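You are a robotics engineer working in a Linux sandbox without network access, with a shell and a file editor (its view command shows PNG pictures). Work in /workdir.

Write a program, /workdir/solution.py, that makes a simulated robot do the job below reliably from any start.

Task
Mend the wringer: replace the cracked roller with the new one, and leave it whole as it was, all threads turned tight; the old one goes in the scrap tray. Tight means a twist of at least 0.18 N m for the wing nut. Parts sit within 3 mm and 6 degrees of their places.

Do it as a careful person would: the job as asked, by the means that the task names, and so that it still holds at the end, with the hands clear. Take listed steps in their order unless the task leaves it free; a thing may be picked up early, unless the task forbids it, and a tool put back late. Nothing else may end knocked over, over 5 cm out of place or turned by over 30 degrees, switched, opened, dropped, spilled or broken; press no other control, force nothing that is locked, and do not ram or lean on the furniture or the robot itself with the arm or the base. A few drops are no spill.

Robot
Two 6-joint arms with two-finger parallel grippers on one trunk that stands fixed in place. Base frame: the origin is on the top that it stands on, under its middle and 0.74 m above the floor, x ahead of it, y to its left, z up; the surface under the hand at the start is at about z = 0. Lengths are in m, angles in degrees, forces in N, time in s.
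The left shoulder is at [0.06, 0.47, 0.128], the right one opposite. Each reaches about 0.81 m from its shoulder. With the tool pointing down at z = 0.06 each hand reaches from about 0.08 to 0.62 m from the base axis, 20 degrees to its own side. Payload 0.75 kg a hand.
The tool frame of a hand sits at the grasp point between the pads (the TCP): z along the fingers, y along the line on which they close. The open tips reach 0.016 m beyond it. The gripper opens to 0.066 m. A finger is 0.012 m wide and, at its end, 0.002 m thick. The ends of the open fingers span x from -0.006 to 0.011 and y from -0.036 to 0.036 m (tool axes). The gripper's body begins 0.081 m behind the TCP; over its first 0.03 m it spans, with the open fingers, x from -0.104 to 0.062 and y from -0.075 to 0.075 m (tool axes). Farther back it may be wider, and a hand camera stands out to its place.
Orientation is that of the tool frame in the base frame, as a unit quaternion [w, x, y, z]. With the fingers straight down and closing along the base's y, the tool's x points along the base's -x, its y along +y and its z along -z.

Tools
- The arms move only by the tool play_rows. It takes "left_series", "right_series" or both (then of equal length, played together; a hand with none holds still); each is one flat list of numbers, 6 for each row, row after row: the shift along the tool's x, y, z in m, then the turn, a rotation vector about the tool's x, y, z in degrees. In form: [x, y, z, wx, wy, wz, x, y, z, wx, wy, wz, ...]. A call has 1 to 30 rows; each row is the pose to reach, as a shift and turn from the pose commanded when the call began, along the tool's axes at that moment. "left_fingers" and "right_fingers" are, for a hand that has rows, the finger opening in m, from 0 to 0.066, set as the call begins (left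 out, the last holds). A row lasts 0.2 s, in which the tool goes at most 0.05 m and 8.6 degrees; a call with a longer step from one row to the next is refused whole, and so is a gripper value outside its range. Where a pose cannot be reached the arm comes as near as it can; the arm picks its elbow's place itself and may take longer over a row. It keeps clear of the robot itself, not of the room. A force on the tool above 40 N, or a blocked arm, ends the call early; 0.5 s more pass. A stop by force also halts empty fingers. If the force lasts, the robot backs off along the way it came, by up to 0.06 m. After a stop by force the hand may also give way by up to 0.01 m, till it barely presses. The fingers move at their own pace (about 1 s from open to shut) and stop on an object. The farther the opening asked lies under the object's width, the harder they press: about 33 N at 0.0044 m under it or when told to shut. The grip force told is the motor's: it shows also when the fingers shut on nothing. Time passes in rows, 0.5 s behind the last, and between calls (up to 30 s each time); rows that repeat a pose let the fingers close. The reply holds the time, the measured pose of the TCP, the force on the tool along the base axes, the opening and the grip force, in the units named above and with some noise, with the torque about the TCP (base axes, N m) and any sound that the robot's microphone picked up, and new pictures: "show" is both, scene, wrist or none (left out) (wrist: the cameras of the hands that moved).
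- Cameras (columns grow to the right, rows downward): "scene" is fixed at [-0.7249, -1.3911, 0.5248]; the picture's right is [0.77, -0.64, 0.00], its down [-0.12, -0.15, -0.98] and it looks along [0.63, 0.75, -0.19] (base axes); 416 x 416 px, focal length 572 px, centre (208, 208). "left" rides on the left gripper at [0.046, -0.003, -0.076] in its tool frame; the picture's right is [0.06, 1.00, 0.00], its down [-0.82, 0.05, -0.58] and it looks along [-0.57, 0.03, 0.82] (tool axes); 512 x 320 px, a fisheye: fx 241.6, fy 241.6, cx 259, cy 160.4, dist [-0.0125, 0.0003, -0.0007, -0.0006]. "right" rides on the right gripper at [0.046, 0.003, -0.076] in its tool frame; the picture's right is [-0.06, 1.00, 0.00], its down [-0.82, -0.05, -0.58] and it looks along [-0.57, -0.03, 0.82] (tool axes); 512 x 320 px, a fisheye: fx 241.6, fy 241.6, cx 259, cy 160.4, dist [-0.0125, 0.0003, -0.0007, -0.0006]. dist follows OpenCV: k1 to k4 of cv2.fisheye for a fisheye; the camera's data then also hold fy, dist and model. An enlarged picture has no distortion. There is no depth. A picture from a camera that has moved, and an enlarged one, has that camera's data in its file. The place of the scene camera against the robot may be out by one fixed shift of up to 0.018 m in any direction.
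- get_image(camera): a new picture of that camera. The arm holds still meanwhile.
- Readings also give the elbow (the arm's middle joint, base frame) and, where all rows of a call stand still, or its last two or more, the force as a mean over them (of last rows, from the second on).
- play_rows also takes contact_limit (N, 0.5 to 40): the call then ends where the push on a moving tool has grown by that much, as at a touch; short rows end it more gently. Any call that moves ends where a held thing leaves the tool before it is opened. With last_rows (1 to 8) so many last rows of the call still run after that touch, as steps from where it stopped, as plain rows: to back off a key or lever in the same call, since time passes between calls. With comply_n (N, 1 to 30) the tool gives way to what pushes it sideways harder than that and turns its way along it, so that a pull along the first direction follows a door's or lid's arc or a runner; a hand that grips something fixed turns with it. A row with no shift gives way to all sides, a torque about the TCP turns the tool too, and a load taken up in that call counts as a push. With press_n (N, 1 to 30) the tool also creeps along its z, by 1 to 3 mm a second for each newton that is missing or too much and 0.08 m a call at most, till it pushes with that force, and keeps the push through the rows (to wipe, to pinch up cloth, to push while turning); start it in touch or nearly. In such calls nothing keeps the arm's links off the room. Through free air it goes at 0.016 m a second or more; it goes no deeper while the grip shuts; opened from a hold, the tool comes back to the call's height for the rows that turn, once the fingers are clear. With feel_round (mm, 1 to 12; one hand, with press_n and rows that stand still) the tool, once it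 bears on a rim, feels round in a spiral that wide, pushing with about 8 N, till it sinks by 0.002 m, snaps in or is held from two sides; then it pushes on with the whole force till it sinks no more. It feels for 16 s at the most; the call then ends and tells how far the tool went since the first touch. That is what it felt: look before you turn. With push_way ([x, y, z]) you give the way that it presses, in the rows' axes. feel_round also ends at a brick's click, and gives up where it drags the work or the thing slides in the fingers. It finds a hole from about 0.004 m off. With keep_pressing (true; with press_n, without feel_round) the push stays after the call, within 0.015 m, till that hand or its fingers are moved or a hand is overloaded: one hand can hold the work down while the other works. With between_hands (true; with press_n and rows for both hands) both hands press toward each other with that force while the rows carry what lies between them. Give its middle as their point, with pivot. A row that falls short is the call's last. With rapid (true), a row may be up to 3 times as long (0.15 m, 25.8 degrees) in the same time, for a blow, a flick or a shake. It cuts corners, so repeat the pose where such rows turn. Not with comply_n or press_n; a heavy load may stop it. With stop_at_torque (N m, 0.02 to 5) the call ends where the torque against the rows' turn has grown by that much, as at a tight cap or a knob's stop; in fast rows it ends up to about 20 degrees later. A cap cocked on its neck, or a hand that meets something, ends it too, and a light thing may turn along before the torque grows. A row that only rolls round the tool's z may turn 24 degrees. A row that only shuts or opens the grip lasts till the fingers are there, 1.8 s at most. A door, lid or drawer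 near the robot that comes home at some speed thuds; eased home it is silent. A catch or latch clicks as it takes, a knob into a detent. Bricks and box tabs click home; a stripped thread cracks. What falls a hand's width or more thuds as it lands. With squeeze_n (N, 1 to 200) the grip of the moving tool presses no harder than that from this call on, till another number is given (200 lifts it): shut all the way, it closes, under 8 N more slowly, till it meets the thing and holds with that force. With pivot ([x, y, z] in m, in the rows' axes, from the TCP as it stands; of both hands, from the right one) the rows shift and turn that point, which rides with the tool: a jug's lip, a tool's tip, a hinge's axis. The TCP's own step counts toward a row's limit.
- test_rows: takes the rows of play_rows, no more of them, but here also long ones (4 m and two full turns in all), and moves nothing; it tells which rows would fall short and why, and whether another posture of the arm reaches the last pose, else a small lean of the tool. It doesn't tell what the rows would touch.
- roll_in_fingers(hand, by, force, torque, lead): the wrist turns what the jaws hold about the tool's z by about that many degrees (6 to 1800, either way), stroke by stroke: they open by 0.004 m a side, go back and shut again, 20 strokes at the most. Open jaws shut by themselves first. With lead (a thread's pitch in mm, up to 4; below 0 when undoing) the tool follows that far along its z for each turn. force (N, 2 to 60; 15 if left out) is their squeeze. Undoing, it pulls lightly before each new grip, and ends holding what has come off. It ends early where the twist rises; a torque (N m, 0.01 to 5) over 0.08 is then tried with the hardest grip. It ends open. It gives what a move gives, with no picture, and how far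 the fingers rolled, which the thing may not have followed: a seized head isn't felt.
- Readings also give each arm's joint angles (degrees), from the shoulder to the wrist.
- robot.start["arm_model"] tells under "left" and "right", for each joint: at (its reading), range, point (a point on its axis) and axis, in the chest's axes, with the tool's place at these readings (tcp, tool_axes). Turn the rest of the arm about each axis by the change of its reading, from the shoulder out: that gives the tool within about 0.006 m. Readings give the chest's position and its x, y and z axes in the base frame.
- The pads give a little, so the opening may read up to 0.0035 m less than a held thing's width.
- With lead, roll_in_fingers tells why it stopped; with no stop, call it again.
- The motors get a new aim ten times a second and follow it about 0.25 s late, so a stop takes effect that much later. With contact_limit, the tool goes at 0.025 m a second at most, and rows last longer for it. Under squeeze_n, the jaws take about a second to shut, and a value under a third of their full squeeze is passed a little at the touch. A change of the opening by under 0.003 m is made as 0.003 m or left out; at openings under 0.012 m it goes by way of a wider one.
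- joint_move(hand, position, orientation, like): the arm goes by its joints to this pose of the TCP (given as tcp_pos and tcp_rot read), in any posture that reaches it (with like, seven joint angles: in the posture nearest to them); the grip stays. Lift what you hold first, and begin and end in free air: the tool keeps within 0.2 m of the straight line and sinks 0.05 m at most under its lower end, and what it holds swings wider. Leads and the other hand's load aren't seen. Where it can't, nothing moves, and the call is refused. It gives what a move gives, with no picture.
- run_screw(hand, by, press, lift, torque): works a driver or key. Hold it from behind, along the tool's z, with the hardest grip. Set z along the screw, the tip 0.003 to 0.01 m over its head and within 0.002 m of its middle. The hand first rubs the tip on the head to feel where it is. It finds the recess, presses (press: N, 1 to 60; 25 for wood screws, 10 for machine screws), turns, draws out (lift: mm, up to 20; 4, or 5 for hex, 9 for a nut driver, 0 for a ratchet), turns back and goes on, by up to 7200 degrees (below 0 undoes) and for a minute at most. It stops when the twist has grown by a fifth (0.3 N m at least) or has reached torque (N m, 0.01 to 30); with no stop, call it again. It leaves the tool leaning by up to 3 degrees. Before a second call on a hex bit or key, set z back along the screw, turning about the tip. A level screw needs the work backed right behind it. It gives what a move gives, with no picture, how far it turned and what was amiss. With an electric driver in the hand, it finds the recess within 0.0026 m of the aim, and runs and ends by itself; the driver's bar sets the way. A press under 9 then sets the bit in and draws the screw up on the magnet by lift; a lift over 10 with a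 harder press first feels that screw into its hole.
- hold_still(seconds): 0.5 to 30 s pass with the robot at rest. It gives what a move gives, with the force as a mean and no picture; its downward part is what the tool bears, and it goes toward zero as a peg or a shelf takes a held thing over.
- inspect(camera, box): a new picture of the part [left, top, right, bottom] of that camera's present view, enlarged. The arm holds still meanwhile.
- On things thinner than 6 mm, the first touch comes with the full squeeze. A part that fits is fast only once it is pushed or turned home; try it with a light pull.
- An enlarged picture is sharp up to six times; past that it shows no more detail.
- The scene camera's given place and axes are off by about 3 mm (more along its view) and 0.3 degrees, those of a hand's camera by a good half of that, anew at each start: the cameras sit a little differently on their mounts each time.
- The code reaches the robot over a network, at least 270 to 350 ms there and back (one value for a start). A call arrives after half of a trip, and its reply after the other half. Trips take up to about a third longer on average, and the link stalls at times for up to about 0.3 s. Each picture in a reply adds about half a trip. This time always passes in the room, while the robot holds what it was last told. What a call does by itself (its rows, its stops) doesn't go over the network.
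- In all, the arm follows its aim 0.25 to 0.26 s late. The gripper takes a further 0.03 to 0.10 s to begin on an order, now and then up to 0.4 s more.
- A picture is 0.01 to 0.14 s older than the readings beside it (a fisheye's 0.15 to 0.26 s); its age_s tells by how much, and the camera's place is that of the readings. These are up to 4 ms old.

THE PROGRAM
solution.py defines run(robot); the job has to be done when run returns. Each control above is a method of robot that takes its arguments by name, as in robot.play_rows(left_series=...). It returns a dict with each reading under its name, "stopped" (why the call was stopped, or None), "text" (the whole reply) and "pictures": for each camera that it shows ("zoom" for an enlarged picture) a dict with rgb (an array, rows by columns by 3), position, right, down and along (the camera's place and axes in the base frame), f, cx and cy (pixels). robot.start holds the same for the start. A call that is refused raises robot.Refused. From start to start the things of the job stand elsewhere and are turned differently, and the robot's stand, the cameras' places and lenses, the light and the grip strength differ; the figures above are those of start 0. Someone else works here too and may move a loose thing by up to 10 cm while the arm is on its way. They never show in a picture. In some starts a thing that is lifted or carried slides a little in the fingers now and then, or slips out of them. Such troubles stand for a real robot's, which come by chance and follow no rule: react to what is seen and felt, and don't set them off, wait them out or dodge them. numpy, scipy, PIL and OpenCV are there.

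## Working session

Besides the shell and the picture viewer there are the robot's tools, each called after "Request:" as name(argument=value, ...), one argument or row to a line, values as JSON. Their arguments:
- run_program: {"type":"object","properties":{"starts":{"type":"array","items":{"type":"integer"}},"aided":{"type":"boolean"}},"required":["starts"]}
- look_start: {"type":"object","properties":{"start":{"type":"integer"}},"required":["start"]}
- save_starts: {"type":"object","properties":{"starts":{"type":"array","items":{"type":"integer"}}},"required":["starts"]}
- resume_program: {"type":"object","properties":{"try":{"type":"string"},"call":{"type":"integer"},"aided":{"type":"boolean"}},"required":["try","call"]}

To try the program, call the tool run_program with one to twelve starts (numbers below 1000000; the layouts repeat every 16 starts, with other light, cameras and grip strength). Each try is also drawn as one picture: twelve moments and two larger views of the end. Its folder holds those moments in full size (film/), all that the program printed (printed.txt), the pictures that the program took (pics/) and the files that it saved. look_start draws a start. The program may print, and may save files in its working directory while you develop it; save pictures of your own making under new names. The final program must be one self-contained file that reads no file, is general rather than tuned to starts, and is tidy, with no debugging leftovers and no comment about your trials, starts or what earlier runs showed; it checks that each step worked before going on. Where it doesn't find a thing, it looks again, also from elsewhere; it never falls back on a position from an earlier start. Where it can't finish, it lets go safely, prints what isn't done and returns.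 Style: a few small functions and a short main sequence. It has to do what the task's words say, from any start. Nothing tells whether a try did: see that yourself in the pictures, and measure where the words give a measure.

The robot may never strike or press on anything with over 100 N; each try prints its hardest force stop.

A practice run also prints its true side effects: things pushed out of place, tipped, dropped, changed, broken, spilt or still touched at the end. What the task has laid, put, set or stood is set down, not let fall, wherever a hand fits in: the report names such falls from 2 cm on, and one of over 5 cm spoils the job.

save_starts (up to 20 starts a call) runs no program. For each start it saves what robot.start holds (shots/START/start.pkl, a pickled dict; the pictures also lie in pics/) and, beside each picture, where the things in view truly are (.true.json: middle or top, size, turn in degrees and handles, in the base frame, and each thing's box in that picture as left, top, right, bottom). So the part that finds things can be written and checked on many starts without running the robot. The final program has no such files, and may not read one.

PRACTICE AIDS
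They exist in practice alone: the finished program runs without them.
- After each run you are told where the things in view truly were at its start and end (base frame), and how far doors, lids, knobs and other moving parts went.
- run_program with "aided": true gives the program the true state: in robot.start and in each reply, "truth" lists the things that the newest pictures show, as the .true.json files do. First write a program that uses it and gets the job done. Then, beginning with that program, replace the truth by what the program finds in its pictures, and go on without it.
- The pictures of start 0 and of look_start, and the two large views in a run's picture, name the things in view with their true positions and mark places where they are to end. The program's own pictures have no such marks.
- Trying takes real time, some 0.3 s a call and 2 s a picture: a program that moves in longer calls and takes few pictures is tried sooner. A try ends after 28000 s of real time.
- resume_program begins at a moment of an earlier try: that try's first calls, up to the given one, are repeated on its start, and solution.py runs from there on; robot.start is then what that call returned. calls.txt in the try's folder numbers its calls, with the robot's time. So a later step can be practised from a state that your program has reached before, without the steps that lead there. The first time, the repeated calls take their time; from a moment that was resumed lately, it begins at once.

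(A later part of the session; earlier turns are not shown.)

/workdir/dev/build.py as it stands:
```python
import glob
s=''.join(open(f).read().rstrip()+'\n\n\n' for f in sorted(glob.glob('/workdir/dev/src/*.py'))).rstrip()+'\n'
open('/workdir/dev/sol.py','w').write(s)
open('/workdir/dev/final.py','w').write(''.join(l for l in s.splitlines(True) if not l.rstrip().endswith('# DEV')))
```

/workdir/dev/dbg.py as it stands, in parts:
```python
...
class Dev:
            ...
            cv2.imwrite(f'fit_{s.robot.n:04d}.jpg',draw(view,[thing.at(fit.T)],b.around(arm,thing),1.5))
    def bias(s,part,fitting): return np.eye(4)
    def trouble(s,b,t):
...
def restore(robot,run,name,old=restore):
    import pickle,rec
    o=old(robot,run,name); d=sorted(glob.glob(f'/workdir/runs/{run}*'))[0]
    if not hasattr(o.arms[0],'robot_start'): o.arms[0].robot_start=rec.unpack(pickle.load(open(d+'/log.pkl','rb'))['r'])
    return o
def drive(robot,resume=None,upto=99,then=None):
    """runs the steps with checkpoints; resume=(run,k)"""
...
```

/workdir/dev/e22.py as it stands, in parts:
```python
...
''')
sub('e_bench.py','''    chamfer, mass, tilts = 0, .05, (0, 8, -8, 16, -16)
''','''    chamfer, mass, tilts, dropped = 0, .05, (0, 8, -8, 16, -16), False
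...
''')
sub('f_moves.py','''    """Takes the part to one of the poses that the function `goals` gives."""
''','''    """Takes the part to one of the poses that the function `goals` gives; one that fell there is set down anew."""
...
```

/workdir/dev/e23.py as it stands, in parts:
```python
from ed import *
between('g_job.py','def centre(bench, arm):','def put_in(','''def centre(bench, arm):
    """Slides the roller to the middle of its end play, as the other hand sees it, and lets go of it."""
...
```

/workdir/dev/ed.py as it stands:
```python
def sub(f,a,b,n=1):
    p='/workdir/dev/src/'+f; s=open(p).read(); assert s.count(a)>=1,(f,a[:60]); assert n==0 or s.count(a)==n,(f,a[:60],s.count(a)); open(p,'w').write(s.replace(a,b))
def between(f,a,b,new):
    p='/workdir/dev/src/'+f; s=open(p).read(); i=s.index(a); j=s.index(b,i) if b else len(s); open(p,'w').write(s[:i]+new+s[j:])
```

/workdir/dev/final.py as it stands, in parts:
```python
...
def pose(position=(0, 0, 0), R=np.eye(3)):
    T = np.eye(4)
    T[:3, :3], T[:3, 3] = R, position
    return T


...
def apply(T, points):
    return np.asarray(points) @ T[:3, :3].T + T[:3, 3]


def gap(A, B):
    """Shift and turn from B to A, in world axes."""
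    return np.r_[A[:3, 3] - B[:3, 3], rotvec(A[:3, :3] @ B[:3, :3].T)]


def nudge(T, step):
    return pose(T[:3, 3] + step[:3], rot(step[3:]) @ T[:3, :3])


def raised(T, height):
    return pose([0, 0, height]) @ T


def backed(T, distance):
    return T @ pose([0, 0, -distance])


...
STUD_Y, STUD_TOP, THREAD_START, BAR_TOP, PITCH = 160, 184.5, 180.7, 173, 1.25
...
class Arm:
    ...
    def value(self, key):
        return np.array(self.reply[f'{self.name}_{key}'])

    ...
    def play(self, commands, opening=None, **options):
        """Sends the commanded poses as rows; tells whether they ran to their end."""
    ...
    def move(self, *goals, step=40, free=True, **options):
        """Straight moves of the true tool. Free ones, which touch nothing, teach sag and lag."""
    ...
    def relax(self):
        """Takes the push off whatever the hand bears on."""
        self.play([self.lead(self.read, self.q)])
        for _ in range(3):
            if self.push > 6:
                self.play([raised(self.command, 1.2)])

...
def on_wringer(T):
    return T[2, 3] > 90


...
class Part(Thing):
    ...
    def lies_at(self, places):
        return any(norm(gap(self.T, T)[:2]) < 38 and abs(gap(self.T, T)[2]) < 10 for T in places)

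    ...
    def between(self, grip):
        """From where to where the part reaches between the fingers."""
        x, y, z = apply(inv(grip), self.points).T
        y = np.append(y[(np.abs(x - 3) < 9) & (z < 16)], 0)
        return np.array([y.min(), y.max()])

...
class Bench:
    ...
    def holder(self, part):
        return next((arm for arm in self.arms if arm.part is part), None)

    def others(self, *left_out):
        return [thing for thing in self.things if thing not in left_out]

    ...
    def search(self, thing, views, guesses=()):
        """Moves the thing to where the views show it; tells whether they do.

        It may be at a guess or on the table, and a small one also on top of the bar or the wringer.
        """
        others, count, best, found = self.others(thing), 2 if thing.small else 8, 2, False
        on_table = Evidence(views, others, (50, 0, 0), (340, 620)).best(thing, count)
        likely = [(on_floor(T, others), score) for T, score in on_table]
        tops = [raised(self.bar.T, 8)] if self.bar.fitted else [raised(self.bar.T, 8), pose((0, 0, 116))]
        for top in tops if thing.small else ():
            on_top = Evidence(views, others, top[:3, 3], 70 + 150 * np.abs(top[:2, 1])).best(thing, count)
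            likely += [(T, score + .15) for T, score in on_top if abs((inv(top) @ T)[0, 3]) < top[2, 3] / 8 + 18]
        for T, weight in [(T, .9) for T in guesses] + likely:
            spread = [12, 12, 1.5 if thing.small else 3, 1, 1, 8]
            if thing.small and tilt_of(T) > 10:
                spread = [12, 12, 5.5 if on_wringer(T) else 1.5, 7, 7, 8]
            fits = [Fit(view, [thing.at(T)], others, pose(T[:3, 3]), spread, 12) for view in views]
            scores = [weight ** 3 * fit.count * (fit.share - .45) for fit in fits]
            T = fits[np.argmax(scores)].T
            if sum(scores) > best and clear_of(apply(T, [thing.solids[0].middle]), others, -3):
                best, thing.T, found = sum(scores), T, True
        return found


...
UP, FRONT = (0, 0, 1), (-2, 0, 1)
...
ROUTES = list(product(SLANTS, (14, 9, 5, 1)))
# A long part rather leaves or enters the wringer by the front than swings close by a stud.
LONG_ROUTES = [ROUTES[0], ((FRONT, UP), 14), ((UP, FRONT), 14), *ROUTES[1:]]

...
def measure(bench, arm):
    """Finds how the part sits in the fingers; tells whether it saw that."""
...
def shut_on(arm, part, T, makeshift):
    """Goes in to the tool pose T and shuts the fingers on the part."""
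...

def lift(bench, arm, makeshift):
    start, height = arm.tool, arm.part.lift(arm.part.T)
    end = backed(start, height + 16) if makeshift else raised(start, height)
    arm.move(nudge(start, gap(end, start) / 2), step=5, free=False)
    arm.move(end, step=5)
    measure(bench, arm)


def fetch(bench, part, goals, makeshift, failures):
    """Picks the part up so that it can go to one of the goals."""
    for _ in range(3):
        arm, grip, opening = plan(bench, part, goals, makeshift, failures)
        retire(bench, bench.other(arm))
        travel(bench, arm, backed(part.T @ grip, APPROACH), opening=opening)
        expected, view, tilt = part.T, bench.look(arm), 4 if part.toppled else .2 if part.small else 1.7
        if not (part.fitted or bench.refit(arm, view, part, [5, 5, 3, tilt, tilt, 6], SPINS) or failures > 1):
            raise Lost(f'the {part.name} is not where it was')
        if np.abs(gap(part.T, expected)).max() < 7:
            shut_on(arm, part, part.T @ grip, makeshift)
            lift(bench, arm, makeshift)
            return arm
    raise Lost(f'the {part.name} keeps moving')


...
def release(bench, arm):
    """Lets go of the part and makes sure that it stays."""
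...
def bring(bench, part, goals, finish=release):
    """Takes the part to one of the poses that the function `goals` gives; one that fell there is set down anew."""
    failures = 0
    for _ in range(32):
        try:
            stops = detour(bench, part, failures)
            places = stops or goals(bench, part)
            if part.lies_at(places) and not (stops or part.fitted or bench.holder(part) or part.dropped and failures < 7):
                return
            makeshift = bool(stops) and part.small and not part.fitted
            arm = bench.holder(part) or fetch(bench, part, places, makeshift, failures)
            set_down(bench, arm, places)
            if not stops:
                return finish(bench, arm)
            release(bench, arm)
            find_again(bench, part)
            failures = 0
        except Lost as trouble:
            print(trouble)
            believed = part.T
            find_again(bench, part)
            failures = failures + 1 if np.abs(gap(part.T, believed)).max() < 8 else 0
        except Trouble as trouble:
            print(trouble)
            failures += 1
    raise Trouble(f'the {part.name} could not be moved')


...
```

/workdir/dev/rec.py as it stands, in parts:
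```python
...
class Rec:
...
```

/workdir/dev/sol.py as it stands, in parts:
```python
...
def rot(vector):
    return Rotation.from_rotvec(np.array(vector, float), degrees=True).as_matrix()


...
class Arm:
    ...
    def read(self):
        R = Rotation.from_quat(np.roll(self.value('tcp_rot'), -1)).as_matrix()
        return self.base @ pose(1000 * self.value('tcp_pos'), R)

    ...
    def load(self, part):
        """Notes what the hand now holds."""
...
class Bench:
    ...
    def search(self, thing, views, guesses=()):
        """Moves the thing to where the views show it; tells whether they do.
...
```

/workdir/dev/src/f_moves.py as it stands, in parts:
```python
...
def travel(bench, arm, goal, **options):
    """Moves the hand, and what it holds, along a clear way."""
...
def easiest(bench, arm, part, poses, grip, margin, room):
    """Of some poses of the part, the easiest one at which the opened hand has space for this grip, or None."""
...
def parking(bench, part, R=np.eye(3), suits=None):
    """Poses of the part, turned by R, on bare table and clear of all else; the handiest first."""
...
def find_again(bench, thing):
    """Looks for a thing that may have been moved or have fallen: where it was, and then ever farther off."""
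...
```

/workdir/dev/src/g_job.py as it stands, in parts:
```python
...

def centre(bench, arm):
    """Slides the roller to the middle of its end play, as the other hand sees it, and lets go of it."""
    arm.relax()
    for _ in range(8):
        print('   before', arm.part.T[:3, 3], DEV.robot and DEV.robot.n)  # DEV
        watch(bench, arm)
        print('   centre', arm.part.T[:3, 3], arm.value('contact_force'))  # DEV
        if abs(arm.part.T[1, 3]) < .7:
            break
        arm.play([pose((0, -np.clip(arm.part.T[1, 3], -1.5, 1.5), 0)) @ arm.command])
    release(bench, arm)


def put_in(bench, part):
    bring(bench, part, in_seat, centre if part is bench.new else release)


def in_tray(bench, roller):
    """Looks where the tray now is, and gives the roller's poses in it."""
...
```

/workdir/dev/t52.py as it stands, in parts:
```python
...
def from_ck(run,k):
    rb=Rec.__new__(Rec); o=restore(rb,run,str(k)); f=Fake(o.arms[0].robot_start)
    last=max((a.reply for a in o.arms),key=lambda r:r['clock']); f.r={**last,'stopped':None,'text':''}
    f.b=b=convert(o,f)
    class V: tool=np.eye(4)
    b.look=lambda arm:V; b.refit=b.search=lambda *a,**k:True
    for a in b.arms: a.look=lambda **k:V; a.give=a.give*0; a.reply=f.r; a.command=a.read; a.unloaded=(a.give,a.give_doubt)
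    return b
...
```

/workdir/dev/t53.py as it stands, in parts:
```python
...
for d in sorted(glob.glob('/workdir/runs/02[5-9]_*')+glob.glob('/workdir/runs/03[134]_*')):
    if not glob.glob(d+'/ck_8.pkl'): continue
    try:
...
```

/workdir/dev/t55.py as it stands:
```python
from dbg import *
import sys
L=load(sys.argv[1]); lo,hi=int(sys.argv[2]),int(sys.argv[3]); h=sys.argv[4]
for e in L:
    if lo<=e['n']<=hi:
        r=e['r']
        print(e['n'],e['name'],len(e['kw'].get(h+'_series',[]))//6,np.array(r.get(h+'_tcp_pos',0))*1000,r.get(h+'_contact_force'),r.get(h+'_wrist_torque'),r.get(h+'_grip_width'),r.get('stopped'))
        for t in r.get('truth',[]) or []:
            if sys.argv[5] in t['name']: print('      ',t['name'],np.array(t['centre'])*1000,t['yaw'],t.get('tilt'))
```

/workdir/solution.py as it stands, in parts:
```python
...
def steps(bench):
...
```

```bash
cd /workdir; d=runs/040_start3019; grep -n "scrapping" -A70 $d/detail.txt | grep -v "cal \|lower" | cut -c1-190 | head -70; cd dev; python3 t55.py 040_start3019 408 424 right r | grep -v "new roller\|cradle\|bar\|spr\|wringer" | cut -c1-170
```

```text
310:## 6 scrapping the cracked roller
311-   travel right 14  [[-201.0, -38.0, 87.0], [52.0, -327.0, 200.0]]
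313-   travel right 14  [[51.0, -328.0, 198.0], [52.0, -327.0, 200.0]]
315-   fit pressure bar [ 0. -0.  0.  0.  0.  0.] 0.00 0
316-   fit thing [ 1.18  0.15  0.04 -0.01 -0.    0.24] 0.90 120
317-   fit thing [0. 0. 0. 0. 0. 0.] 0.00 0
318-   fit new roller [-0.  0.  0.  0. -0.  0.] 0.00 0
319-   fit pressure bar [-0.54  0.41  0.01 -0.    0.   -0.17] 0.94 53
320-   fit thing [-0.25  0.2   0.05 -0.01 -0.01 -0.2 ] 0.83 155
321-   fit thing [0. 0. 0. 0. 0. 0.] 0.00 0
322-   fit new roller [-0.  0.  0.  0. -0.  0.] 0.00 0
323-   travel left 14  [[-54.0, 490.0, 300.0], [-14.0, 284.0, 300.0]]
325-   travel left 14  [[-12.0, 288.0, 304.0], [-103.0, 223.0, 300.0]]
327-   travel left 14  [[-104.0, 222.0, 301.0], [-56.0, 494.0, 301.0]]
329-   travel left 14  [[-56.0, 491.0, 302.0], [103.0, 606.0, 301.0]]
331-   travel right 14  [[51.0, -328.0, 201.0], [-15.0, -57.0, 300.0]]
333-   travel right 14  [[-13.0, -54.0, 299.0], [-106.0, 3.0, 299.0]]
335-   travel right 14  [[-103.0, 3.0, 300.0], [-55.0, -267.0, 300.0]]
337-   travel right 14  [[-60.0, -266.0, 297.0], [106.0, -376.0, 300.0]]
339-     try [  51.56 -327.2    -0.75] [-0.  0.  1.] -90 0.90 198.2 [(139, 0.91), (139, 0.9), (5, 0.2), (32, 0.69), (0, 0.0), (0, 0.0), (104, 0.8), (64, 0.91), (222, 0.67), (153, 0.61)]
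340-     try [  54. -332.    0.] [0. 0. 1.] -90 0.81 143.4 [(138, 0.9), (139, 0.9), (5, 0.2), (31, 0.68), (0, 0.0), (0, 0.0), (104, 0.77), (64, 0.92), (222, 0.68), (153, 0.61)]
341-     try [  54. -332.    0.] [0. 0. 1.] 85 0.75 113.1 [(138, 0.9), (139, 0.9), (6, 0.2), (28, 0.68), (0, 0.0), (0, 0.0), (102, 0.8), (62, 0.94), (221, 0.69), (153, 0.61)]
342-   search scrap tray 198.21510000000004 [  51.2  -330.96   -1.21] [ 0. -0.  1.] -89.97846742480733
343-  plan cracked roller right False 6 26 tilt 0 [0. 1. 3.] [-23.  23.]
344-   travel left 14  [[100.0, 607.0, 301.0], [-56.0, 494.0, 301.0]]
345-   travel right 14  [[103.0, -380.0, 297.0], [0.0, 1.0, 150.0]]
347-   shut cracked roller [-0.63 -1.22 -2.55 -0.29  0.32 -0.05] 43.5 [-0.4  0.9 -1. ]
349-   fit cracked roller [-0.08  0.14  0.89  3.05  0.02 -0.07] 0.97 239
350-   travel right 14  [[-1.0, -2.0, 225.0], [51.0, -331.0, 225.0]]
351-DROP cracked roller at [  52. -332.  110.] call 422
352-the right hand was stopped on its way
353-!! at call 424
355-     try [ 194. -368.    0.] [0. 0. 1.] 80 0.48 0.5 [(57, 0.53)]
356-   search scrap tray 2 [  51.2  -330.96   -1.21] [ 0. -0.  1.] -89.97846742480733
358-   fit cracked roller [ -0.76   0.62 -15.48   0.07   1.53   0.41] 0.52 217 0.07 0.09 0.01 0.10 0.07 0.42 0.20 0.20 0.19
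361-  set down cracked roller [-0.09 -0.98 28.02  0.24 -0.24 -0.49] stretch 349 tilt 2
362-the cracked roller did not go home
363-!! at call 431
365-     try [ 194. -376.    0.] [0. 0. 1.] 75 0.49 2.0 [(121, 0.6)]
366-   search scrap tray 2.033328490331769 [ 182.18 -376.39   -0.32] [-0. -0.  1.] 76.10997080044069
367-   travel right 14  [[47.0, -332.0, 90.0], [182.0, -377.0, 82.0]]
369-   fit cracked roller [-0.57 -0.03 -0.14  0.49  2.12  0.14] 0.40 215 0.40 0.39 0.38 0.39 0.03 0.38 0.37 0.15 0.04
373-  set down cracked roller [ 5.19 -0.6  27.03  0.04 -1.56 -0.32] stretch 468 tilt 2
374-the cracked roller did not go home
375-!! at call 439
376-   travel right 14  [[182.0, -377.0, 90.0], [-20.0, -479.0, 90.0]]
378-   fit cracked roller [  3.44   0.8   -0.48   0.19 -11.79  -0.14] 0.34 214 0.20 0.34 0.04 0.33 0.04 0.07 0.24 0.02 0.28
408 play_rows 9 [ 413.1 -488.9  296.8] [-5.8, 1.3, -3.4] [-0.03, -0.05, -0.02] 0.0654 None
       cracked roller [ 310. -110.  102.] -90.0 0Traceback (most recent call last):
  File "/workdir/dev/t55.py", line 9, in <module>
    if sys.argv[5] in t['name']: print('      ',t['name'],np.array(t['centre'])*1000,t['yaw'],t.get('tilt'))
                                                                   ~^^^^^^^^^^
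KeyError: 'centre'
```

```bash
cd /workdir/dev; sed -i "s/np.array(t\['centre'\])\*1000/np.array(t.get('centre',t.get('top',0)))*1000/" t55.py; python3 t55.py 040_start3019 414 425 right 'ra' | grep -v "cradle\|wringer" | cut -c1-170
```

```text
414 play_rows 7 [ 309.5 -109.   107.6] [0.8, 1.4, 0.3] [0.06, -0.05, -0.08] 0.0654 None
       cracked roller [ 310. -110.  102.] -90.0 0
       scrap [ 360. -440.    4.] -90.0 None
       scrap tray [ 360. -440.   15.] -90.0 0
415 play_rows 7 [ 310.4 -111.8  107. ] [2.8, 2.9, -0.7] [-0.04, -0.03, 0.01] 0.0654 None
       cracked roller [ 310. -110.  102.] -90.0 0
       scrap [ 360. -440.    4.] -90.0 None
       scrap tray [ 360. -440.   15.] -90.0 0
416 play_rows 4 [ 308.7 -112.3  103.3] [0.7, 1.0, -0.5] [0.02, -0.01, -0.06] 0.0654 None
       cracked roller [ 310. -110.  102.] -90.0 0
       scrap [ 360. -440.    4.] -90.0 None
       scrap tray [ 360. -440.   15.] -90.0 0
417 play_rows 1 [ 309.2 -112.3  103.4] [-0.4, 0.9, -1.0] [-0.06, -0.05, -0.02] 0.0435 None
       cracked roller [ 310. -110.  102.] -90.0 0
       scrap [ 360. -440.    4.] -90.0 None
       scrap tray [ 360. -440.   15.] -90.0 0
418 play_rows 8 [ 306.8 -114.6  113.8] [0.0, 1.2, -9.1] [0.14, -0.04, -0.08] 0.0435 None
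       cracked roller [ 308. -113.  113.] -90.0 1
       scrap [ 360. -440.    4.] -90.0 None
       scrap tray [ 360. -440.   15.] -90.0 0
419 play_rows 10 [ 308.  -114.1  134.1] [1.7, 2.3, -7.4] [0.02, -0.01, -0.04] 0.0435 None
       cracked roller [ 309. -112.  133.] -90.0 2
       scrap [ 360. -440.    4.] -90.0 None
       scrap tray [ 360. -440.   15.] -90.0 0
420 get_image 0 0 None None None None
       cracked roller [ 309. -112.  133.] -90.0 2
       scrap [ 360. -440.    4.] -90.0 None
       scrap tray [ 360. -440.   15.] -90.0 0
421 play_rows 30 [ 360.2 -438.4  150.1] [-2.3, 0.1, 1.8] [-0.03, -0.29, -0.05] 0.0454 None
       cracked roller [ 420. -439.  103.] -179.0 28
       scrap [ 464. -484.    4.] -103.0 None
       scrap tray [ 464. -484.   15.] -103.0 0
422 play_rows 2 [ 360.9 -438.5  109.3] [-2.0, 0.7, 2.3] [-0.05, -0.36, -0.01] 0.0456 None
       cracked roller [ 427. -439.   78.] -179.0 13
       scrap [ 486. -484.    4.] -104.0 None
       scrap tray [ 486. -484.   15.] -104.0 0
423 play_rows 3 [ 361.  -439.1   69.3] [-0.5, 0.3, 1.8] [-0.04, 0.07, -0.02] 0.0542 None
       cracked roller [ 419. -439.   53.] -179.0 0
       scrap [ 487. -484.    4.] -104.0 None
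       scrap tray [ 487. -484.   15.] -104.0 0
424 play_rows 1 [ 360.9 -439.3   68.5] [0.8, -0.3, 5.4] [0.07, 0.12, 0.02] 0.0453 None
       cracked roller [ 419. -439.   53.] -179.0 0
       scrap [ 487. -484.    4.] -104.0 None
       scrap tray [ 487. -484.   15.] -104.0 0
425 get_image 0 0 None None None None
       cracked roller [ 419. -439.   53.] -179.0 0
       scrap [ 487. -484.    4.] -104.0 None
       scrap tray [ 487. -484.   15.] -104.0 0
```

```bash
cd /workdir; for r in 020_start20 021_start16 025_start16 034_start205; do echo == $r; grep -n "shut pressure bar" -m1 -A12 runs/$r/detail.txt | grep -v "cal \|lower" | cut -c1-150; done
```

```text
== 020_start20
181:   shut pressure bar [ 0.66  0.01 -1.41 -0.   -0.17  0.07] 33.300000000000004 [-2.7  5.2  0.3]
183-   fit pressure bar [-0.5   1.43 -0.59  7.22 -0.06  0.4 ] 0.99 188
184-   travel left 14 [[-2.0, 2.0, 255.0], [124.0, 459.0, 255.0]]
186-   fit pressure bar [ 0.85 -0.18 -0.01 -0.11 -4.8   0.23] 1.00 199
190-  set down pressure bar [ 1.54 -0.12  0.35 -0.04 -0.4   0.02]
192-   fit pressure bar [-0.   -0.17 -0.26 -0.    0.08 -0.07] 1.00 198
193-== checkpoint 4 at call 298
== 021_start16
210:   shut pressure bar [ 0.19 -0.21  0.02 -0.09  0.07 -0.23] 33.2 [2.8 5.3 2.2]
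212-   fit pressure bar [ 0.18 -1.25 -1.   -4.48 -0.05 -0.41] 0.93 293
213-   travel right 14 [[-1.0, 2.0, 240.0], [-180.0, -78.0, 180.0]]
215-   fit pressure bar [-0.16 -0.76 -3.88 -1.13  0.04 -0.01] 0.80 295
220-  set down pressure bar [ 0.69  1.87 -1.23  0.39 -0.09 -0.21]
222-   fit pressure bar [-0.09  1.64 -0.14 -0.12  0.    0.03] 1.00 217
== 025_start16
302:   shut pressure bar [-0.48 -1.34  0.42 -0.06  0.12 -0.22] 33.2 [1.6 1.5 0.3]
304-   fit pressure bar [-0.29 -1.53 -1.33 -6.32 -0.01 -0.73] 0.94 290
305-   travel right 14 [[-3.0, 2.0, 240.0], [-160.0, -59.0, 210.0]]
307-   fit pressure bar [ 0.27 -0.31 -0.84 -0.43 -0.06 -0.17] 0.79 305
312-  set down pressure bar [ 0.86  2.21 -1.57  0.72 -0.15 -0.49] stretch 356 tilt 6
314-   fit pressure bar [ 1.15 -1.55 -0.42 -0.24  0.    0.02] 1.00 215
== 034_start205
189:   shut pressure bar [ 0.07  0.38 -0.08  0.01 -0.1   0.06] 33.300000000000004 [-0.4  0.7  0. ]
191-   fit pressure bar [-0.01 -1.82 -1.28 -7.48 -0.08 -0.53] 0.85 257
192-   travel right 14  [[-3.0, -1.0, 255.0], [-120.0, -43.0, 165.0]]
194-   fit pressure bar [-0.16 -0.45 -0.24 -2.08 -0.02 -0.1 ] 0.98 243
199-  set down pressure bar [ 0.61  2.96 -1.45  0.9  -0.33  0.01] stretch 376 tilt 9
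201-   fit pressure bar [ 0.5  -0.78  0.86 -0.2   0.    0.43] 1.00 216
```

```bash
cd /workdir/dev; ls t5*.py; sed -n 1,40p t54.py; grep -h "search \(scrap tray\|new roller\|cracked roller\|pressure bar\|thing\)" ../runs/0{2[5-9],3*,40}_*/detail.txt | awk '{ if ($2=="thing") {n=$2; s=$3} else {n=$2"_"$3; s=$4}; b=(s<=2)?"0:none":(s<5)?"1:<5":(s<10)?"2:<10":(s<20)?"3:<20":(s<50)?"4:<50":"5:>50"; c[n" "b]++ } END {for (k in c) print k, c[k]}' | sort
```

```text
t5.py
t50.py
t51.py
t52.py
t53.py
t54.py
t55.py
t56.py
import sys; sys.path.insert(0,'/workdir/dev')
from dbg import *
base=pose([-310,60,0]); frame=Thing(frame_shape()); ims=[]
for n in ('509_left','514_left','517_left','564_left','567_right'):
    v=View(picfile(f'/workdir/runs/037_start3018/pics/{n}'),base); roller=Thing(roller_shape('cream'),pose([0,0,102]))
    best=None
    for g in [np.zeros(6)]+[np.random.default_rng(k).normal(0,[8,8,6,2,2,2]) for k in range(14)]:
        F=pose(v.T[:3,3]); M=F@twist(g)@inv(F)
        f=Fit(v,[frame.at(M),roller.at(M@roller.T)],[],F,[15,15,15,4,4,4],24)
        if best is None or f.share*f.count>best.share*best.count: best=f
    v.T=inv(best.T)@v.T
    f=Fit(v,[frame],[roller],pose(v.T[:3,3]),[3,3,3,1,1,1],6); v.T=inv(f.T)@v.T
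    r=Fit(v,[roller],[frame],roller.T,[1,3,1,.3,.3,.5],8)
    print(n,'frame %.2f %d'%(f.share,f.count),'roller',r.T[:3,3],'%.2f %d'%(r.share,r.count))
    ims.append(draw(v,[frame,roller.at(r.T)],(),1.5))
grid(ims[:4],2)
cracked_roller 0:none 11
cracked_roller 5:>50 15
new_roller 4:<50 12
new_roller 5:>50 82
pressure_bar 0:none 11
pressure_bar 5:>50 7
scrap_tray 0:none 19
scrap_tray 1:<5 1
scrap_tray 5:>50 237
thing 2:<10 1
thing 3:<20 8
thing 4:<50 21
thing 5:>50 144
```

```bash
cd /workdir/dev; cat > t57.py <<'EOF'
from dbg import *
import pickle,os,re,rec
for d in sorted(glob.glob('/workdir/runs/0[234]*_*')):
    run=os.path.basename(d)
    if int(run[:3])<26 or not os.path.exists(d+'/ck_8.pkl'): continue
    txt=open(d+'/detail.txt').read()
    m=re.search(r'== checkpoint 8 at call (\d+)',txt)
    if not m: continue
    n=int(m.group(1))
    try: L=load(run)
    except Exception as e: print(run,e); continue
    def ty(e):
        tr={t['name']:t for t in e['r'].get('truth') or []}
        if 'new roller' not in tr: return None
        return np.array(tr['new roller']['centre'])*1000
    first=[t for t in L[0]['r'].get('truth',[]) if t['name']=='cracked roller']
    if not first: continue
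    c=np.array(first[0]['centre'])*1000; yaw=first[0]['yaw']+90
    ax=rot([0,0,yaw])@[0,1,0]
    at=[ty(e) for e in L if e['n']<=n and ty(e) is not None][-1]
    end=[ty(e) for e in L if ty(e) is not None][-1]
    class R: pass
    try:
        rb=Rec.__new__(Rec); rb.r=R(); o=rec.restore(rb,run,'8'); by=o.new.T[1,3]
    except Exception as e: by=np.nan
    seg=txt[txt.index('## 7'):m.start()]
    arm=re.findall(r'plan new roller (\w+)',seg)[-1]
    last=re.findall(r'fit new roller \[(.*?)\] (\S+) (\d+)',seg)[-1]
    print(run,arm,'yaw',yaw,'true %.1f end %.1f believed %.1f'%((at-c)@ax,(end-c)@ax,by),'release moved %s share %s'%(last[0].split()[1],last[1]))
EOF
python3 t57.py 2>&1 | cut -c1-120
```

```text
026_start34 left yaw 0.0 true 0.0 end 0.0 believed 0.3 release moved 1.06 share 1.00
026_start35 left yaw 0.0 true 0.0 end 0.0 believed 1.6 release moved 0.8 share 1.00
026_start39 left yaw 0.0 true 1.0 end 1.0 believed 2.5 release moved 1.63 share 0.80
026_start41 right yaw 0.0 true 1.0 end 1.0 believed 1.5 release moved -0.68 share 0.99
026_start45 left yaw 0.0 true 0.0 end 0.0 believed 1.2 release moved 0.41 share 0.98
026_start46 left yaw 0.0 true 0.0 end 0.0 believed -0.8 release moved -0.15 share 0.88
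026_start48 left yaw 0.0 true 0.0 end 0.0 believed -0.7 release moved 0.16 share 1.00
026_start52 left yaw 0.0 true -2.0 end -2.0 believed -1.0 release moved 0.46 share 0.98
026_start58 left yaw 0.0 true -1.0 end -1.0 believed 0.4 release moved -0.14 share 0.99
026_start59 left yaw 0.0 true 0.0 end 0.0 believed -0.2 release moved -0.58 share 0.97
026_start60 left yaw 0.0 true -1.0 end -1.0 believed -0.2 release moved -0.02 share 1.00
027_start64 left yaw 0.0 true -1.0 end -1.0 believed -0.7 release moved -0.46 share 0.96
027_start65 left yaw 0.0 true -1.0 end -1.0 believed -1.5 release moved -0.07 share 0.99
027_start66 left yaw 0.0 true 0.0 end -2.0 believed 2.1 release moved 1.16 share 0.92
027_start68 left yaw 0.0 true 0.0 end 0.0 believed -0.1 release moved 0.05 share 0.99
027_start69 left yaw 0.0 true -3.0 end -3.0 believed -2.8 release moved -0.13 share 1.00
027_start70 right yaw 0.0 true 0.0 end 0.0 believed -0.1 release moved -0.76 share 0.98
027_start72 left yaw 0.0 true 0.0 end 0.0 believed 1.0 release moved 0.78 share 0.99
027_start75 right yaw 0.0 true 1.0 end 1.0 believed 1.1 release moved -0.42 share 1.00
027_start76 right yaw 0.0 true 1.0 end 1.0 believed 0.8 release moved -0.26 share 1.00
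027_start77 left yaw 0.0 true -1.0 end -1.0 believed 1.8 release moved 1.7 share 1.00
027_start78 left yaw 0.0 true -1.0 end -1.0 believed -0.3 release moved 0.83 share 1.00
027_start79 left yaw 0.0 true 0.0 end 0.0 believed 0.4 release moved -0.34 share 0.97
029_start100 left yaw 0.0 true -1.0 end -1.0 believed -1.0 release moved -0.33 share 0.98
029_start101 left yaw 0.0 true 0.0 end 0.0 believed 0.2 release moved 0.25 share 0.98
029_start103 left yaw 0.0 true 0.0 end 0.0 believed -0.4 release moved -0. share 0.23
029_start107 left yaw 0.0 true 1.0 end 1.0 believed 1.1 release moved 1. share 0.96
029_start109 left yaw 0.0 true 1.0 end 1.0 believed 0.6 release moved 0.28 share 0.97
029_start110 left yaw 0.0 true 0.0 end 0.0 believed 0.8 release moved 0.91 share 1.00
029_start111 left yaw 0.0 true 0.0 end 0.0 believed -0.3 release moved 0.11 share 1.00
029_start98 left yaw 0.0 true 1.0 end 1.0 believed 0.7 release moved 0.16 share 0.82
031_start100 left yaw 0.0 true 0.0 end 0.0 believed -0.1 release moved 0.35 share 0.99
031_start101 left yaw 0.0 true 0.0 end 0.0 believed -0.2 release moved -0.04 share 0.99
031_start103 left yaw 0.0 true -1.0 end -1.0 believed -0.5 release moved 0.01 share 0.77
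031_start107 left yaw 0.0 true 0.0 end 0.0 believed 0.8 release moved 1.21 share 0.90
031_start109 left yaw 0.0 true -1.0 end -1.0 believed 0.6 release moved 1.12 share 1.00
031_start110 left yaw 0.0 true 1.0 end 1.0 believed -0.5 release moved -0.13 share 0.89
031_start111 left yaw 0.0 true 0.0 end 0.0 believed 0.3 release moved 0.85 share 0.99
031_start98 left yaw 0.0 true 1.0 end 1.0 believed 1.2 release moved 0.77 share 1.00
033_start1008 left yaw 0.0 true 0.0 end 0.0 believed 0.8 release moved 0.81 share 1.00
033_start1011 left yaw 0.0 true 1.0 end 1.0 believed 1.1 release moved 0.73 share 0.98
033_start1017 right yaw 0.0 true -1.0 end -1.0 believed -0.1 release moved -0.74 share 1.00
033_start1018 left yaw 0.0 true 2.0 end 2.0 believed 2.0 release moved 0.95 share 0.99
033_start1019 left yaw 0.0 true 1.0 end 1.0 believed -1.0 release moved -0.83 share 0.96
034_start204 left yaw 0.0 true 0.0 end 0.0 believed 0.6 release moved 1.15 share 0.97
034_start205 left yaw 0.0 true 0.0 end 0.0 believed 1.1 release moved 1.01 share 0.99
034_start206 left yaw 0.0 true 0.0 end 0.0 believed 0.8 release moved 1.02 share 1.00
034_start207 left yaw 0.0 true 0.0 end 0.0 believed 0.2 release moved 0.8 share 0.98
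034_start208 left yaw 0.0 true 1.0 end 1.0 believed 1.0 release moved 0.65 share 1.00
034_start211 left yaw 0.0 true -1.0 end -1.0 believed 0.2 release moved 0.13 share 0.99
040_start3016 left yaw 0.0 true 2.0 end 2.0 believed -0.2 release moved 0.51 share 0.98
040_start3018 left yaw 0.0 true 2.0 end 2.0 believed 1.0 release moved 1.02 share 0.96
040_start3022 left yaw 0.0 true 2.0 end 2.0 believed 1.7 release moved 1.73 share 0.95
040_start304 left yaw 0.0 true 2.0 end 2.0 believed 1.3 release moved 1.79 share 0.99
040_start307 left yaw 0.0 true 2.0 end 2.0 believed 0.4 release moved 0.2 share 0.89
040_start308 left yaw 0.0 true 2.0 end 2.0 believed 1.4 release moved 1.62 share 1.00
040_start310 right yaw 0.0 true -1.0 end -1.0 believed 0.5 release moved -0.09 share 0.98
040_start311 left yaw 0.0 true 1.0 end 1.0 believed 0.5 release moved -0.1 share 0.76
040_start317 left yaw 0.0 true 1.0 end 1.0 believed 0.1 release moved 0.81 share 0.97
040_start319 left yaw 0.0 true 2.0 end 2.0 believed -12.7 release moved -0.13 share 0.94
```

```bash
cd /workdir/dev; cat > e24.py <<'EOF'
from ed import *
between('g_job.py','def centre(bench, arm):','def put_in(','''def centre(bench, arm):
    """Slides the roller to the middle of its end play and lets go of it; takes it again if it is seen to be off."""
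    roller, grip = arm.part, inv(arm.hold)
    for again in (False, True, True):
        if again:
            shut_on(arm, roller, roller.T @ grip, False)
        arm.relax()
        for _ in range(8):
            if abs(roller.T[1, 3]) > .7:
                arm.play([pose((0, -np.clip(roller.T[1, 3], -1.5, 1.5), 0)) @ arm.command])
                print('   centre', roller.T[:3, 3], arm.value('contact_force'))  # DEV
        release(bench, arm)
        DEV.centred(roller)  # DEV
        if abs(roller.T[1, 3]) < 2:
            return


''')
sub('f_moves.py','''# A long part rather leaves or enters the wringer by the front than swings close by a stud.
LONG_ROUTES = [ROUTES[0], ((FRONT, UP), 14), ((UP, FRONT), 14), *ROUTES[1:]]''',
'''# The ends of a long part may dip, so it keeps farther off, and rather goes by the front than close by a stud.
LONG_ROUTES = [*product([(UP, UP)], (35, 24, 14)), ((FRONT, UP), 14), ((UP, FRONT), 14), *ROUTES[1:]]''')
between('f_moves.py','def lift(bench, arm, makeshift):','def fetch(','''def ease_off(bench, arm, origin):
    """Frees an end that clings to the wringer and tips its long part in the fingers: brings it plumb and lifts on."""
    ends = [(0, STUD_Y, 0), (0, -STUD_Y, 0)]
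    for _ in range(3):
        lag = max(apply(raised(origin, arm.part.depth + 14), ends) - apply(arm.part.T, ends), key=lambda v: v[2])
        print('   lag', arm.part.name, lag)  # DEV
        if lag[2] < 8:
            return
        arm.move(pose((0, lag[1], 0)) @ arm.tool, pose((0, lag[1], min(lag[2], 20))) @ arm.tool, step=4, free=False)
        measure(bench, arm)


def lift(bench, arm, makeshift):
    start, origin, height = arm.tool, arm.part.T, arm.part.lift(arm.part.T)
    end = backed(start, height + 16) if makeshift else raised(start, height)
    DEV.lifting(arm)  # DEV
    arm.move(nudge(start, gap(end, start) / 2), step=5, free=False)
    arm.move(end, step=5)
    measure(bench, arm)
    if on_wringer(origin) and not arm.part.small:
        ease_off(bench, arm, origin)


''')
sub('f_moves.py','''            if part.lies_at(places) and not (stops or part.fitted or bench.holder(part) or part.dropped and failures < 7):
                return
''','''            anew = stops or part.fitted or bench.holder(part) or part.dropped and failures < 7
            if part.lies_at(places) and not anew:
                return
''')
sub('e_bench.py','''        others, count, best, found = self.others(thing), 2 if thing.small else 8, 2, False
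''','''        others, found = self.others(thing), False
        count, best = (2, 2) if thing.small else (8, 5)
''')
EOF
python3 e24.py
python3 - <<'EOF'
p='/workdir/dev/dbg.py'; s=open(p).read()
s=s.replace("    def bias(s,part,fitting)","    def centred(s,r): print('   centred',r.T[:3,3])\n    def lifting(s,arm): pass\n    def bias(s,part,fitting)")
open(p,'w').write(s)
EOF
python3 build.py; awk 'length>120' final.py; grep -n "DEV" final.py; cat t52.py; cat drops.py
```

```text
import sys; sys.path.insert(0,'/workdir/dev')
from mock import *
import re, multiprocessing as mp, mock, rec
def from_ck(run,k):
    rb=Rec.__new__(Rec); o=restore(rb,run,str(k)); f=Fake(o.arms[0].robot_start)
    last=max((a.reply for a in o.arms),key=lambda r:r['clock']); f.r={**last,'stopped':None,'text':''}
    f.b=b=convert(o,f)
    class V: tool=np.eye(4)
    b.look=lambda arm:V; b.refit=b.search=lambda *a,**k:True
    for a in b.arms: a.look=lambda **k:V; a.give=a.give*0; a.reply=f.r; a.command=a.read; a.unloaded=(a.give,a.give_doubt)
    return b
def one(a):
    run,k,front=a
    if front: sol.LONG_ROUTES=[sol.ROUTES[0],(((front,0,1),UP),14),((UP,(front,0,1)),14),*sol.ROUTES[1:]]
    else: sol.LONG_ROUTES=sol.ROUTES
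    b=from_ck(run,k); f=io.StringIO()
    for arm in b.arms:
        def move(*goals,arm=arm,real=arm.move,**kw):
            if arm.part and not arm.part.small and kw.get('step')==20:
                P=np.vstack([hand_points(round(arm.opening)),apply(arm.hold,arm.part.points)]); out=[]
                for A,B in zip((arm.tool,*goals),goals):
                    m=99
                    for T0,T1 in zip([A,*arm.line(A,B,8)],arm.line(A,B,8)):
                        for t in (.33,.66,1):
                            Q=apply(nudge(T0,gap(T1,T0)*t),P)
                            for th in b.others(arm.part):
                                L=apply(inv(th.T),Q)
                                for so in th.solids:
                                    N=L[(np.abs(L-so.middle)<so.extent+30).all(1)]
                                    if len(N): m=min(m,(N@so.planes[:,:3].T+so.planes[:,3]).max(1).min())
                    out.append(round(m))
                print('clear',out)
            return real(*goals,**kw)
        arm.move=move
    with contextlib.redirect_stdout(f):
        try: name,action,*args=steps(b)[k]; action(b,*args)
        except Exception: traceback.print_exc(file=f)
    return a,[l.replace('   travel','').replace('.0','')[:150] for l in f.getvalue().splitlines() if (re.match(r'   travel \w+ (\d+)',l) and (' 14  [' not in l)) or l[0] not in ' #']
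if __name__=='__main__':
    C=[('027_start79',6),('028_start95',6),('031_start111',6),('034_start207',6),('029_start107',7),('027_start75',7),('031_start98',7),('028_start82',7),('028_start85',7)]
    with mp.Pool() as p:
        for a,out in p.imap(one,[(r,k,float(f)) for r,k in C if glob.glob(f'/workdir/runs/{r}/ck_{k}.pkl') for f in sys.argv[1:]]): print(a,' || '.join(out),flush=True)
"""dev: lets parts fall at random places of their carries"""
from dbg import *
import random
class S: left=None; done={}; rng=None; p=.6; only=None; late=False; times=1; gone=0
play0,load0=Arm.play,Arm.load
def load(self,part):
    load0(self,part); S.left=None; S.gone=0
    key=part and (part.name,S.step())
    if part and S.done.get(key,0)<S.times:
        S.done[key]=S.done.get(key,0)+1
        if S.rng.random()<S.p and (S.only is None or any(w in part.name for w in S.only)):
            u=S.rng.random(); S.late=u>.6; S.left=S.rng.uniform(0,45) if S.late else S.rng.uniform(5,70) if u<.35 else S.rng.uniform(70,300)
def play(self,commands,opening=None,**o):
    if self.part and S.left is not None and not o:
        d=np.array([norm(gap(B,A)[:3]) for A,B in zip([self.command,*commands],commands)]); c=np.cumsum(d)
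        hit=np.flatnonzero((c[-1]-c<S.left+1)&(c[-1]>120) if S.late else S.gone+c>S.left); S.gone+=c[-1]
        if len(hit):
            k=min(hit[0],max(0,len(commands)-3)); S.left=None; part=self.part
            if k: play0(self,commands[:k])
            self.part=None; print(f'DROP {part.name} at',part.T[:3,3].round(),'call',self.robot.n)
            play0(self,commands[k:k+3],min(66,self.opening+9)); self.part=part; part.T=self.tool@self.hold
            self.part=None; play0(self,[self.command],0); self.part=part
            self.feel(); return False
    return play0(self,commands,opening,**o)
Arm.play,Arm.load=play,load
def install(robot,salt=0,p=.6,only=None,times=1):
    S.rng=random.Random(str(robot.start['left_tcp_pos'])+str(salt)); S.p=p; S.only=only; S.times=times; S.step=lambda: len(glob.glob('ck_*.pkl'))
```

```bash
cd /workdir/dev; python3 - <<'EOF'
from ed import *
sub('f_moves.py','''        arm.move(pose((0, lag[1], 0)) @ arm.tool, pose((0, lag[1], min(lag[2], 20))) @ arm.tool, step=4, free=False)
''','''        plumb = pose((*np.clip(lag[:2], -8, 8), 0)) @ arm.tool
        arm.move(plumb, raised(plumb, min(lag[2], 20)), step=4, free=False)
''')
sub('f_moves.py','''    DEV.lifting(arm)  # DEV
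''','''    end = DEV.lifting(arm) @ end  # DEV
''')
p='/workdir/dev/dbg.py'; s=open(p).read()
s=s.replace("def lifting(s,arm): pass","def lifting(s,arm): return np.eye(4)")
open(p,'w').write(s)
EOF
python3 build.py
cat > stub_lift.py <<'EOF'
import sys; sys.path.insert(0,'/workdir/dev')
from dbg import *
def cycles(b):
    for dy,hidden in ((4,0),(-4,0),(2,1),(-2,1),(7,0),(-7,0)):
        def lifting(arm):
            if not on_wringer(arm.part.T): return np.eye(4)
            if hidden: arm.errors[19]+=dy; return np.eye(4)
            return pose((0,dy,0))
        DEV.lifting=lifting
        print('CYCLE',dy,hidden)
        spots=parking(b,b.bar)
        try:
            arm=fetch(b,b.bar,spots,False,0)
            DEV.lifting=lambda arm: np.eye(4)
            goal=easiest(b,arm,b.bar,spots,inv(arm.hold),3,26)
            travel(b,arm,raised(goal,20)@inv(arm.hold)); measure(b,arm)
        except Trouble as t:
            print(t); DEV.lifting=lambda arm: np.eye(4)
            if not b.holder(b.bar): find_again(b,b.bar)
        put_in(b,b.bar)
def run(robot):
    drive(robot,upto=3,then=cycles)
EOF
cp stub_lift.py ../solution.py
cat > t58.py <<'EOF'
import sys; sys.path.insert(0,'/workdir/dev')
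import t52
from t52 import *
R=list(sol.LONG_ROUTES); OLD=[R[2],*R[3:]]
def one(a):
    run,k,new=a
    b=from_ck(run,k); f=io.StringIO(); sol.LONG_ROUTES=R if new else OLD; sol.ease_off=lambda *a:None
    t=time.process_time()
    with contextlib.redirect_stdout(f):
        try: name,action,*args=steps(b)[k]; action(b,*args)
        except Exception: traceback.print_exc(file=f)
    L=f.getvalue().splitlines(); i=[j for j,l in enumerate(L) if 'shut' in l]
    return a,'%.0fs'%(time.process_time()-t),[l.replace('   travel','').replace('.0','')[:150] for l in L[i[0] if i else 0:] if 'travel' in l or l[0] not in ' #'][:1]
if __name__=='__main__':
    runs=[d.split('/')[-1] for d in sorted(glob.glob('/workdir/runs/027_*'))]
    with mp.Pool() as p:
        for a,t,out in p.imap(one,[(r,k,1) for r in runs for k in (3,6,7,10) if glob.glob(f'/workdir/runs/{r}/ck_{k}.pkl')]): print(a,t,' || '.join(out),flush=True)
EOF
nproc; timeout 500 python3 t58.py
```

```text
2
('027_start64', 3, 1) 3s  right 35  [[-0, 2, 240], [-160, -57, 240]]
('027_start64', 6, 1) 5s  right 35  [[-0, 1, 255], [51, -330, 255]]
('027_start64', 7, 1) 4s  left 24  [[4, 241, 240], [-120, 0, 240], [0, 1, 210]]
('027_start65', 3, 1) 2s  right 35  [[0, 3, 240], [-120, -37, 240]]
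('027_start65', 6, 1) 5s  right 35  [[0, 1, 255], [53, -331, 255]]
('027_start65', 7, 1) 2s  left 14  [[-78, 218, 195], [-1, 13, 195]]
('027_start65', 10, 1) 1s  right 35  [[-118, -37, 240], [-0, 2, 240]]
('027_start66', 3, 1) 2s  right 35  [[0, 2, 240], [58, -460, 240]]
('027_start66', 6, 1) 5s  right 35  [[0, 1, 255], [51, -330, 255]]
('027_start66', 7, 1) 2s  left 14 ((0, 0, 1), (-2, 0, 1)) [[-27, 228, 210], [-122, -1, 210]]
('027_start66', 10, 1) 2s  right 35  [[60, -453, 240], [-0, 2, 240]]
('027_start68', 3, 1) 1s  right 35  [[0, 3, 240], [143, -460, 240]]
('027_start68', 6, 1) 5s  right 24  [[0, 1, 225], [52, -331, 300]]
('027_start68', 7, 1) 2s  left 14  [[-119, 143, 255], [0, -1, 180]]
('027_start68', 10, 1) 2s  right 35  [[142, -460, 240], [-0, 2, 240]]
('027_start69', 3, 1) 2s  right 35  [[0, -2, 240], [-120, -2, 240]]
('027_start69', 6, 1) 5s  right 35  [[0, 1, 255], [52, -332, 255]]
('027_start69', 7, 1) 3s  left 14  [[86, 212, 225], [-120, 0, 225], [-1, 1, 180]]
('027_start69', 10, 1) 1s  right 35  [[-119, -2, 240], [-0, -3, 240]]
('027_start70', 3, 1) 2s  right 35  [[0, -2, 240], [82, -460, 240]]
('027_start70', 6, 1) 5s  right 35  [[0, 1, 255], [52, -331, 255]]
('027_start70', 7, 1) 2s  right 35  [[-86, 98, 210], [0, -23, 270]]
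('027_start70', 10, 1) 1s  right 35  [[83, -457, 240], [-0, -2, 240]]
('027_start72', 3, 1) 2s  right 35  [[0, -2, 240], [82, -460, 240]]
('027_start72', 6, 1) 5s  right 35  [[-0, 1, 255], [52, -331, 255]]
('027_start72', 7, 1) 2s  left 35  [[-84, 239, 255], [0, -1, 255]]
('027_start72', 10, 1) 2s  right 35  [[83, -460, 240], [-0, -2, 240]]
('027_start75', 3, 1) 2s  right 35  [[0, 3, 240], [-120, 3, 240]]
('027_start75', 6, 1) 5s  right 35  [[-0, 1, 255], [53, -331, 255]]
('027_start75', 7, 1) 3s  left 14 ((0, 0, 1), (-2, 0, 1)) [[-85, 312, 210], [-122, 1, 210]]
('027_start75', 10, 1) 1s  right 35  [[-115, 4, 240], [0, 2, 240]]
('027_start76', 3, 1) 1s  right 35  [[0, 3, 240], [-120, 3, 240]]
('027_start76', 6, 1) 5s  right 35  [[0, 1, 255], [52, -329, 255]]
('027_start76', 7, 1) 2s  left 24  [[-107, 285, 210], [-1, 1, 210]]
('027_start76', 10, 1) 1s  right 35  [[-123, 5, 240], [-0, 3, 240]]
('027_start77', 3, 1) 2s  right 35  [[-0, -3, 240], [-120, -43, 240]]
('027_start77', 6, 1) 5s  right 35  [[0, 1, 255], [52, -333, 255]]
('027_start77', 7, 1) 2s  left 14  [[-53, 220, 240], [-1, 11, 195]]
('027_start77', 10, 1) 1s  right 35  [[-119, -43, 240], [0, -3, 240]]
('027_start78', 3, 1) 2s  right 35  [[0, -2, 240], [82, -460, 240]]
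('027_start78', 6, 1) 5s  right 24  [[-1, 1, 225], [52, -331, 285]]
('027_start78', 7, 1) 2s  left 14  [[-108, 173, 270], [-1, -1, 210]]
('027_start78', 10, 1) 2s  right 35  [[81, -457, 240], [-0, -3, 240]]
('027_start79', 3, 1) 2s  left 35  [[-0, -3, 240], [-120, 150, 240], [143, 360, 240]]
('027_start79', 6, 1) 7s  right 14 ((-2, 0, 1), (0, 0, 1)) [[-62, -23, 180], [26, -331, 285]]
('027_start79', 7, 1) 2s  left 35  [[-122, 194, 255], [0, -1, 255]]
('027_start79', 10, 1) 2s  left 35  [[142, 356, 240], [-120, 150, 240], [0, -2, 240]]
```

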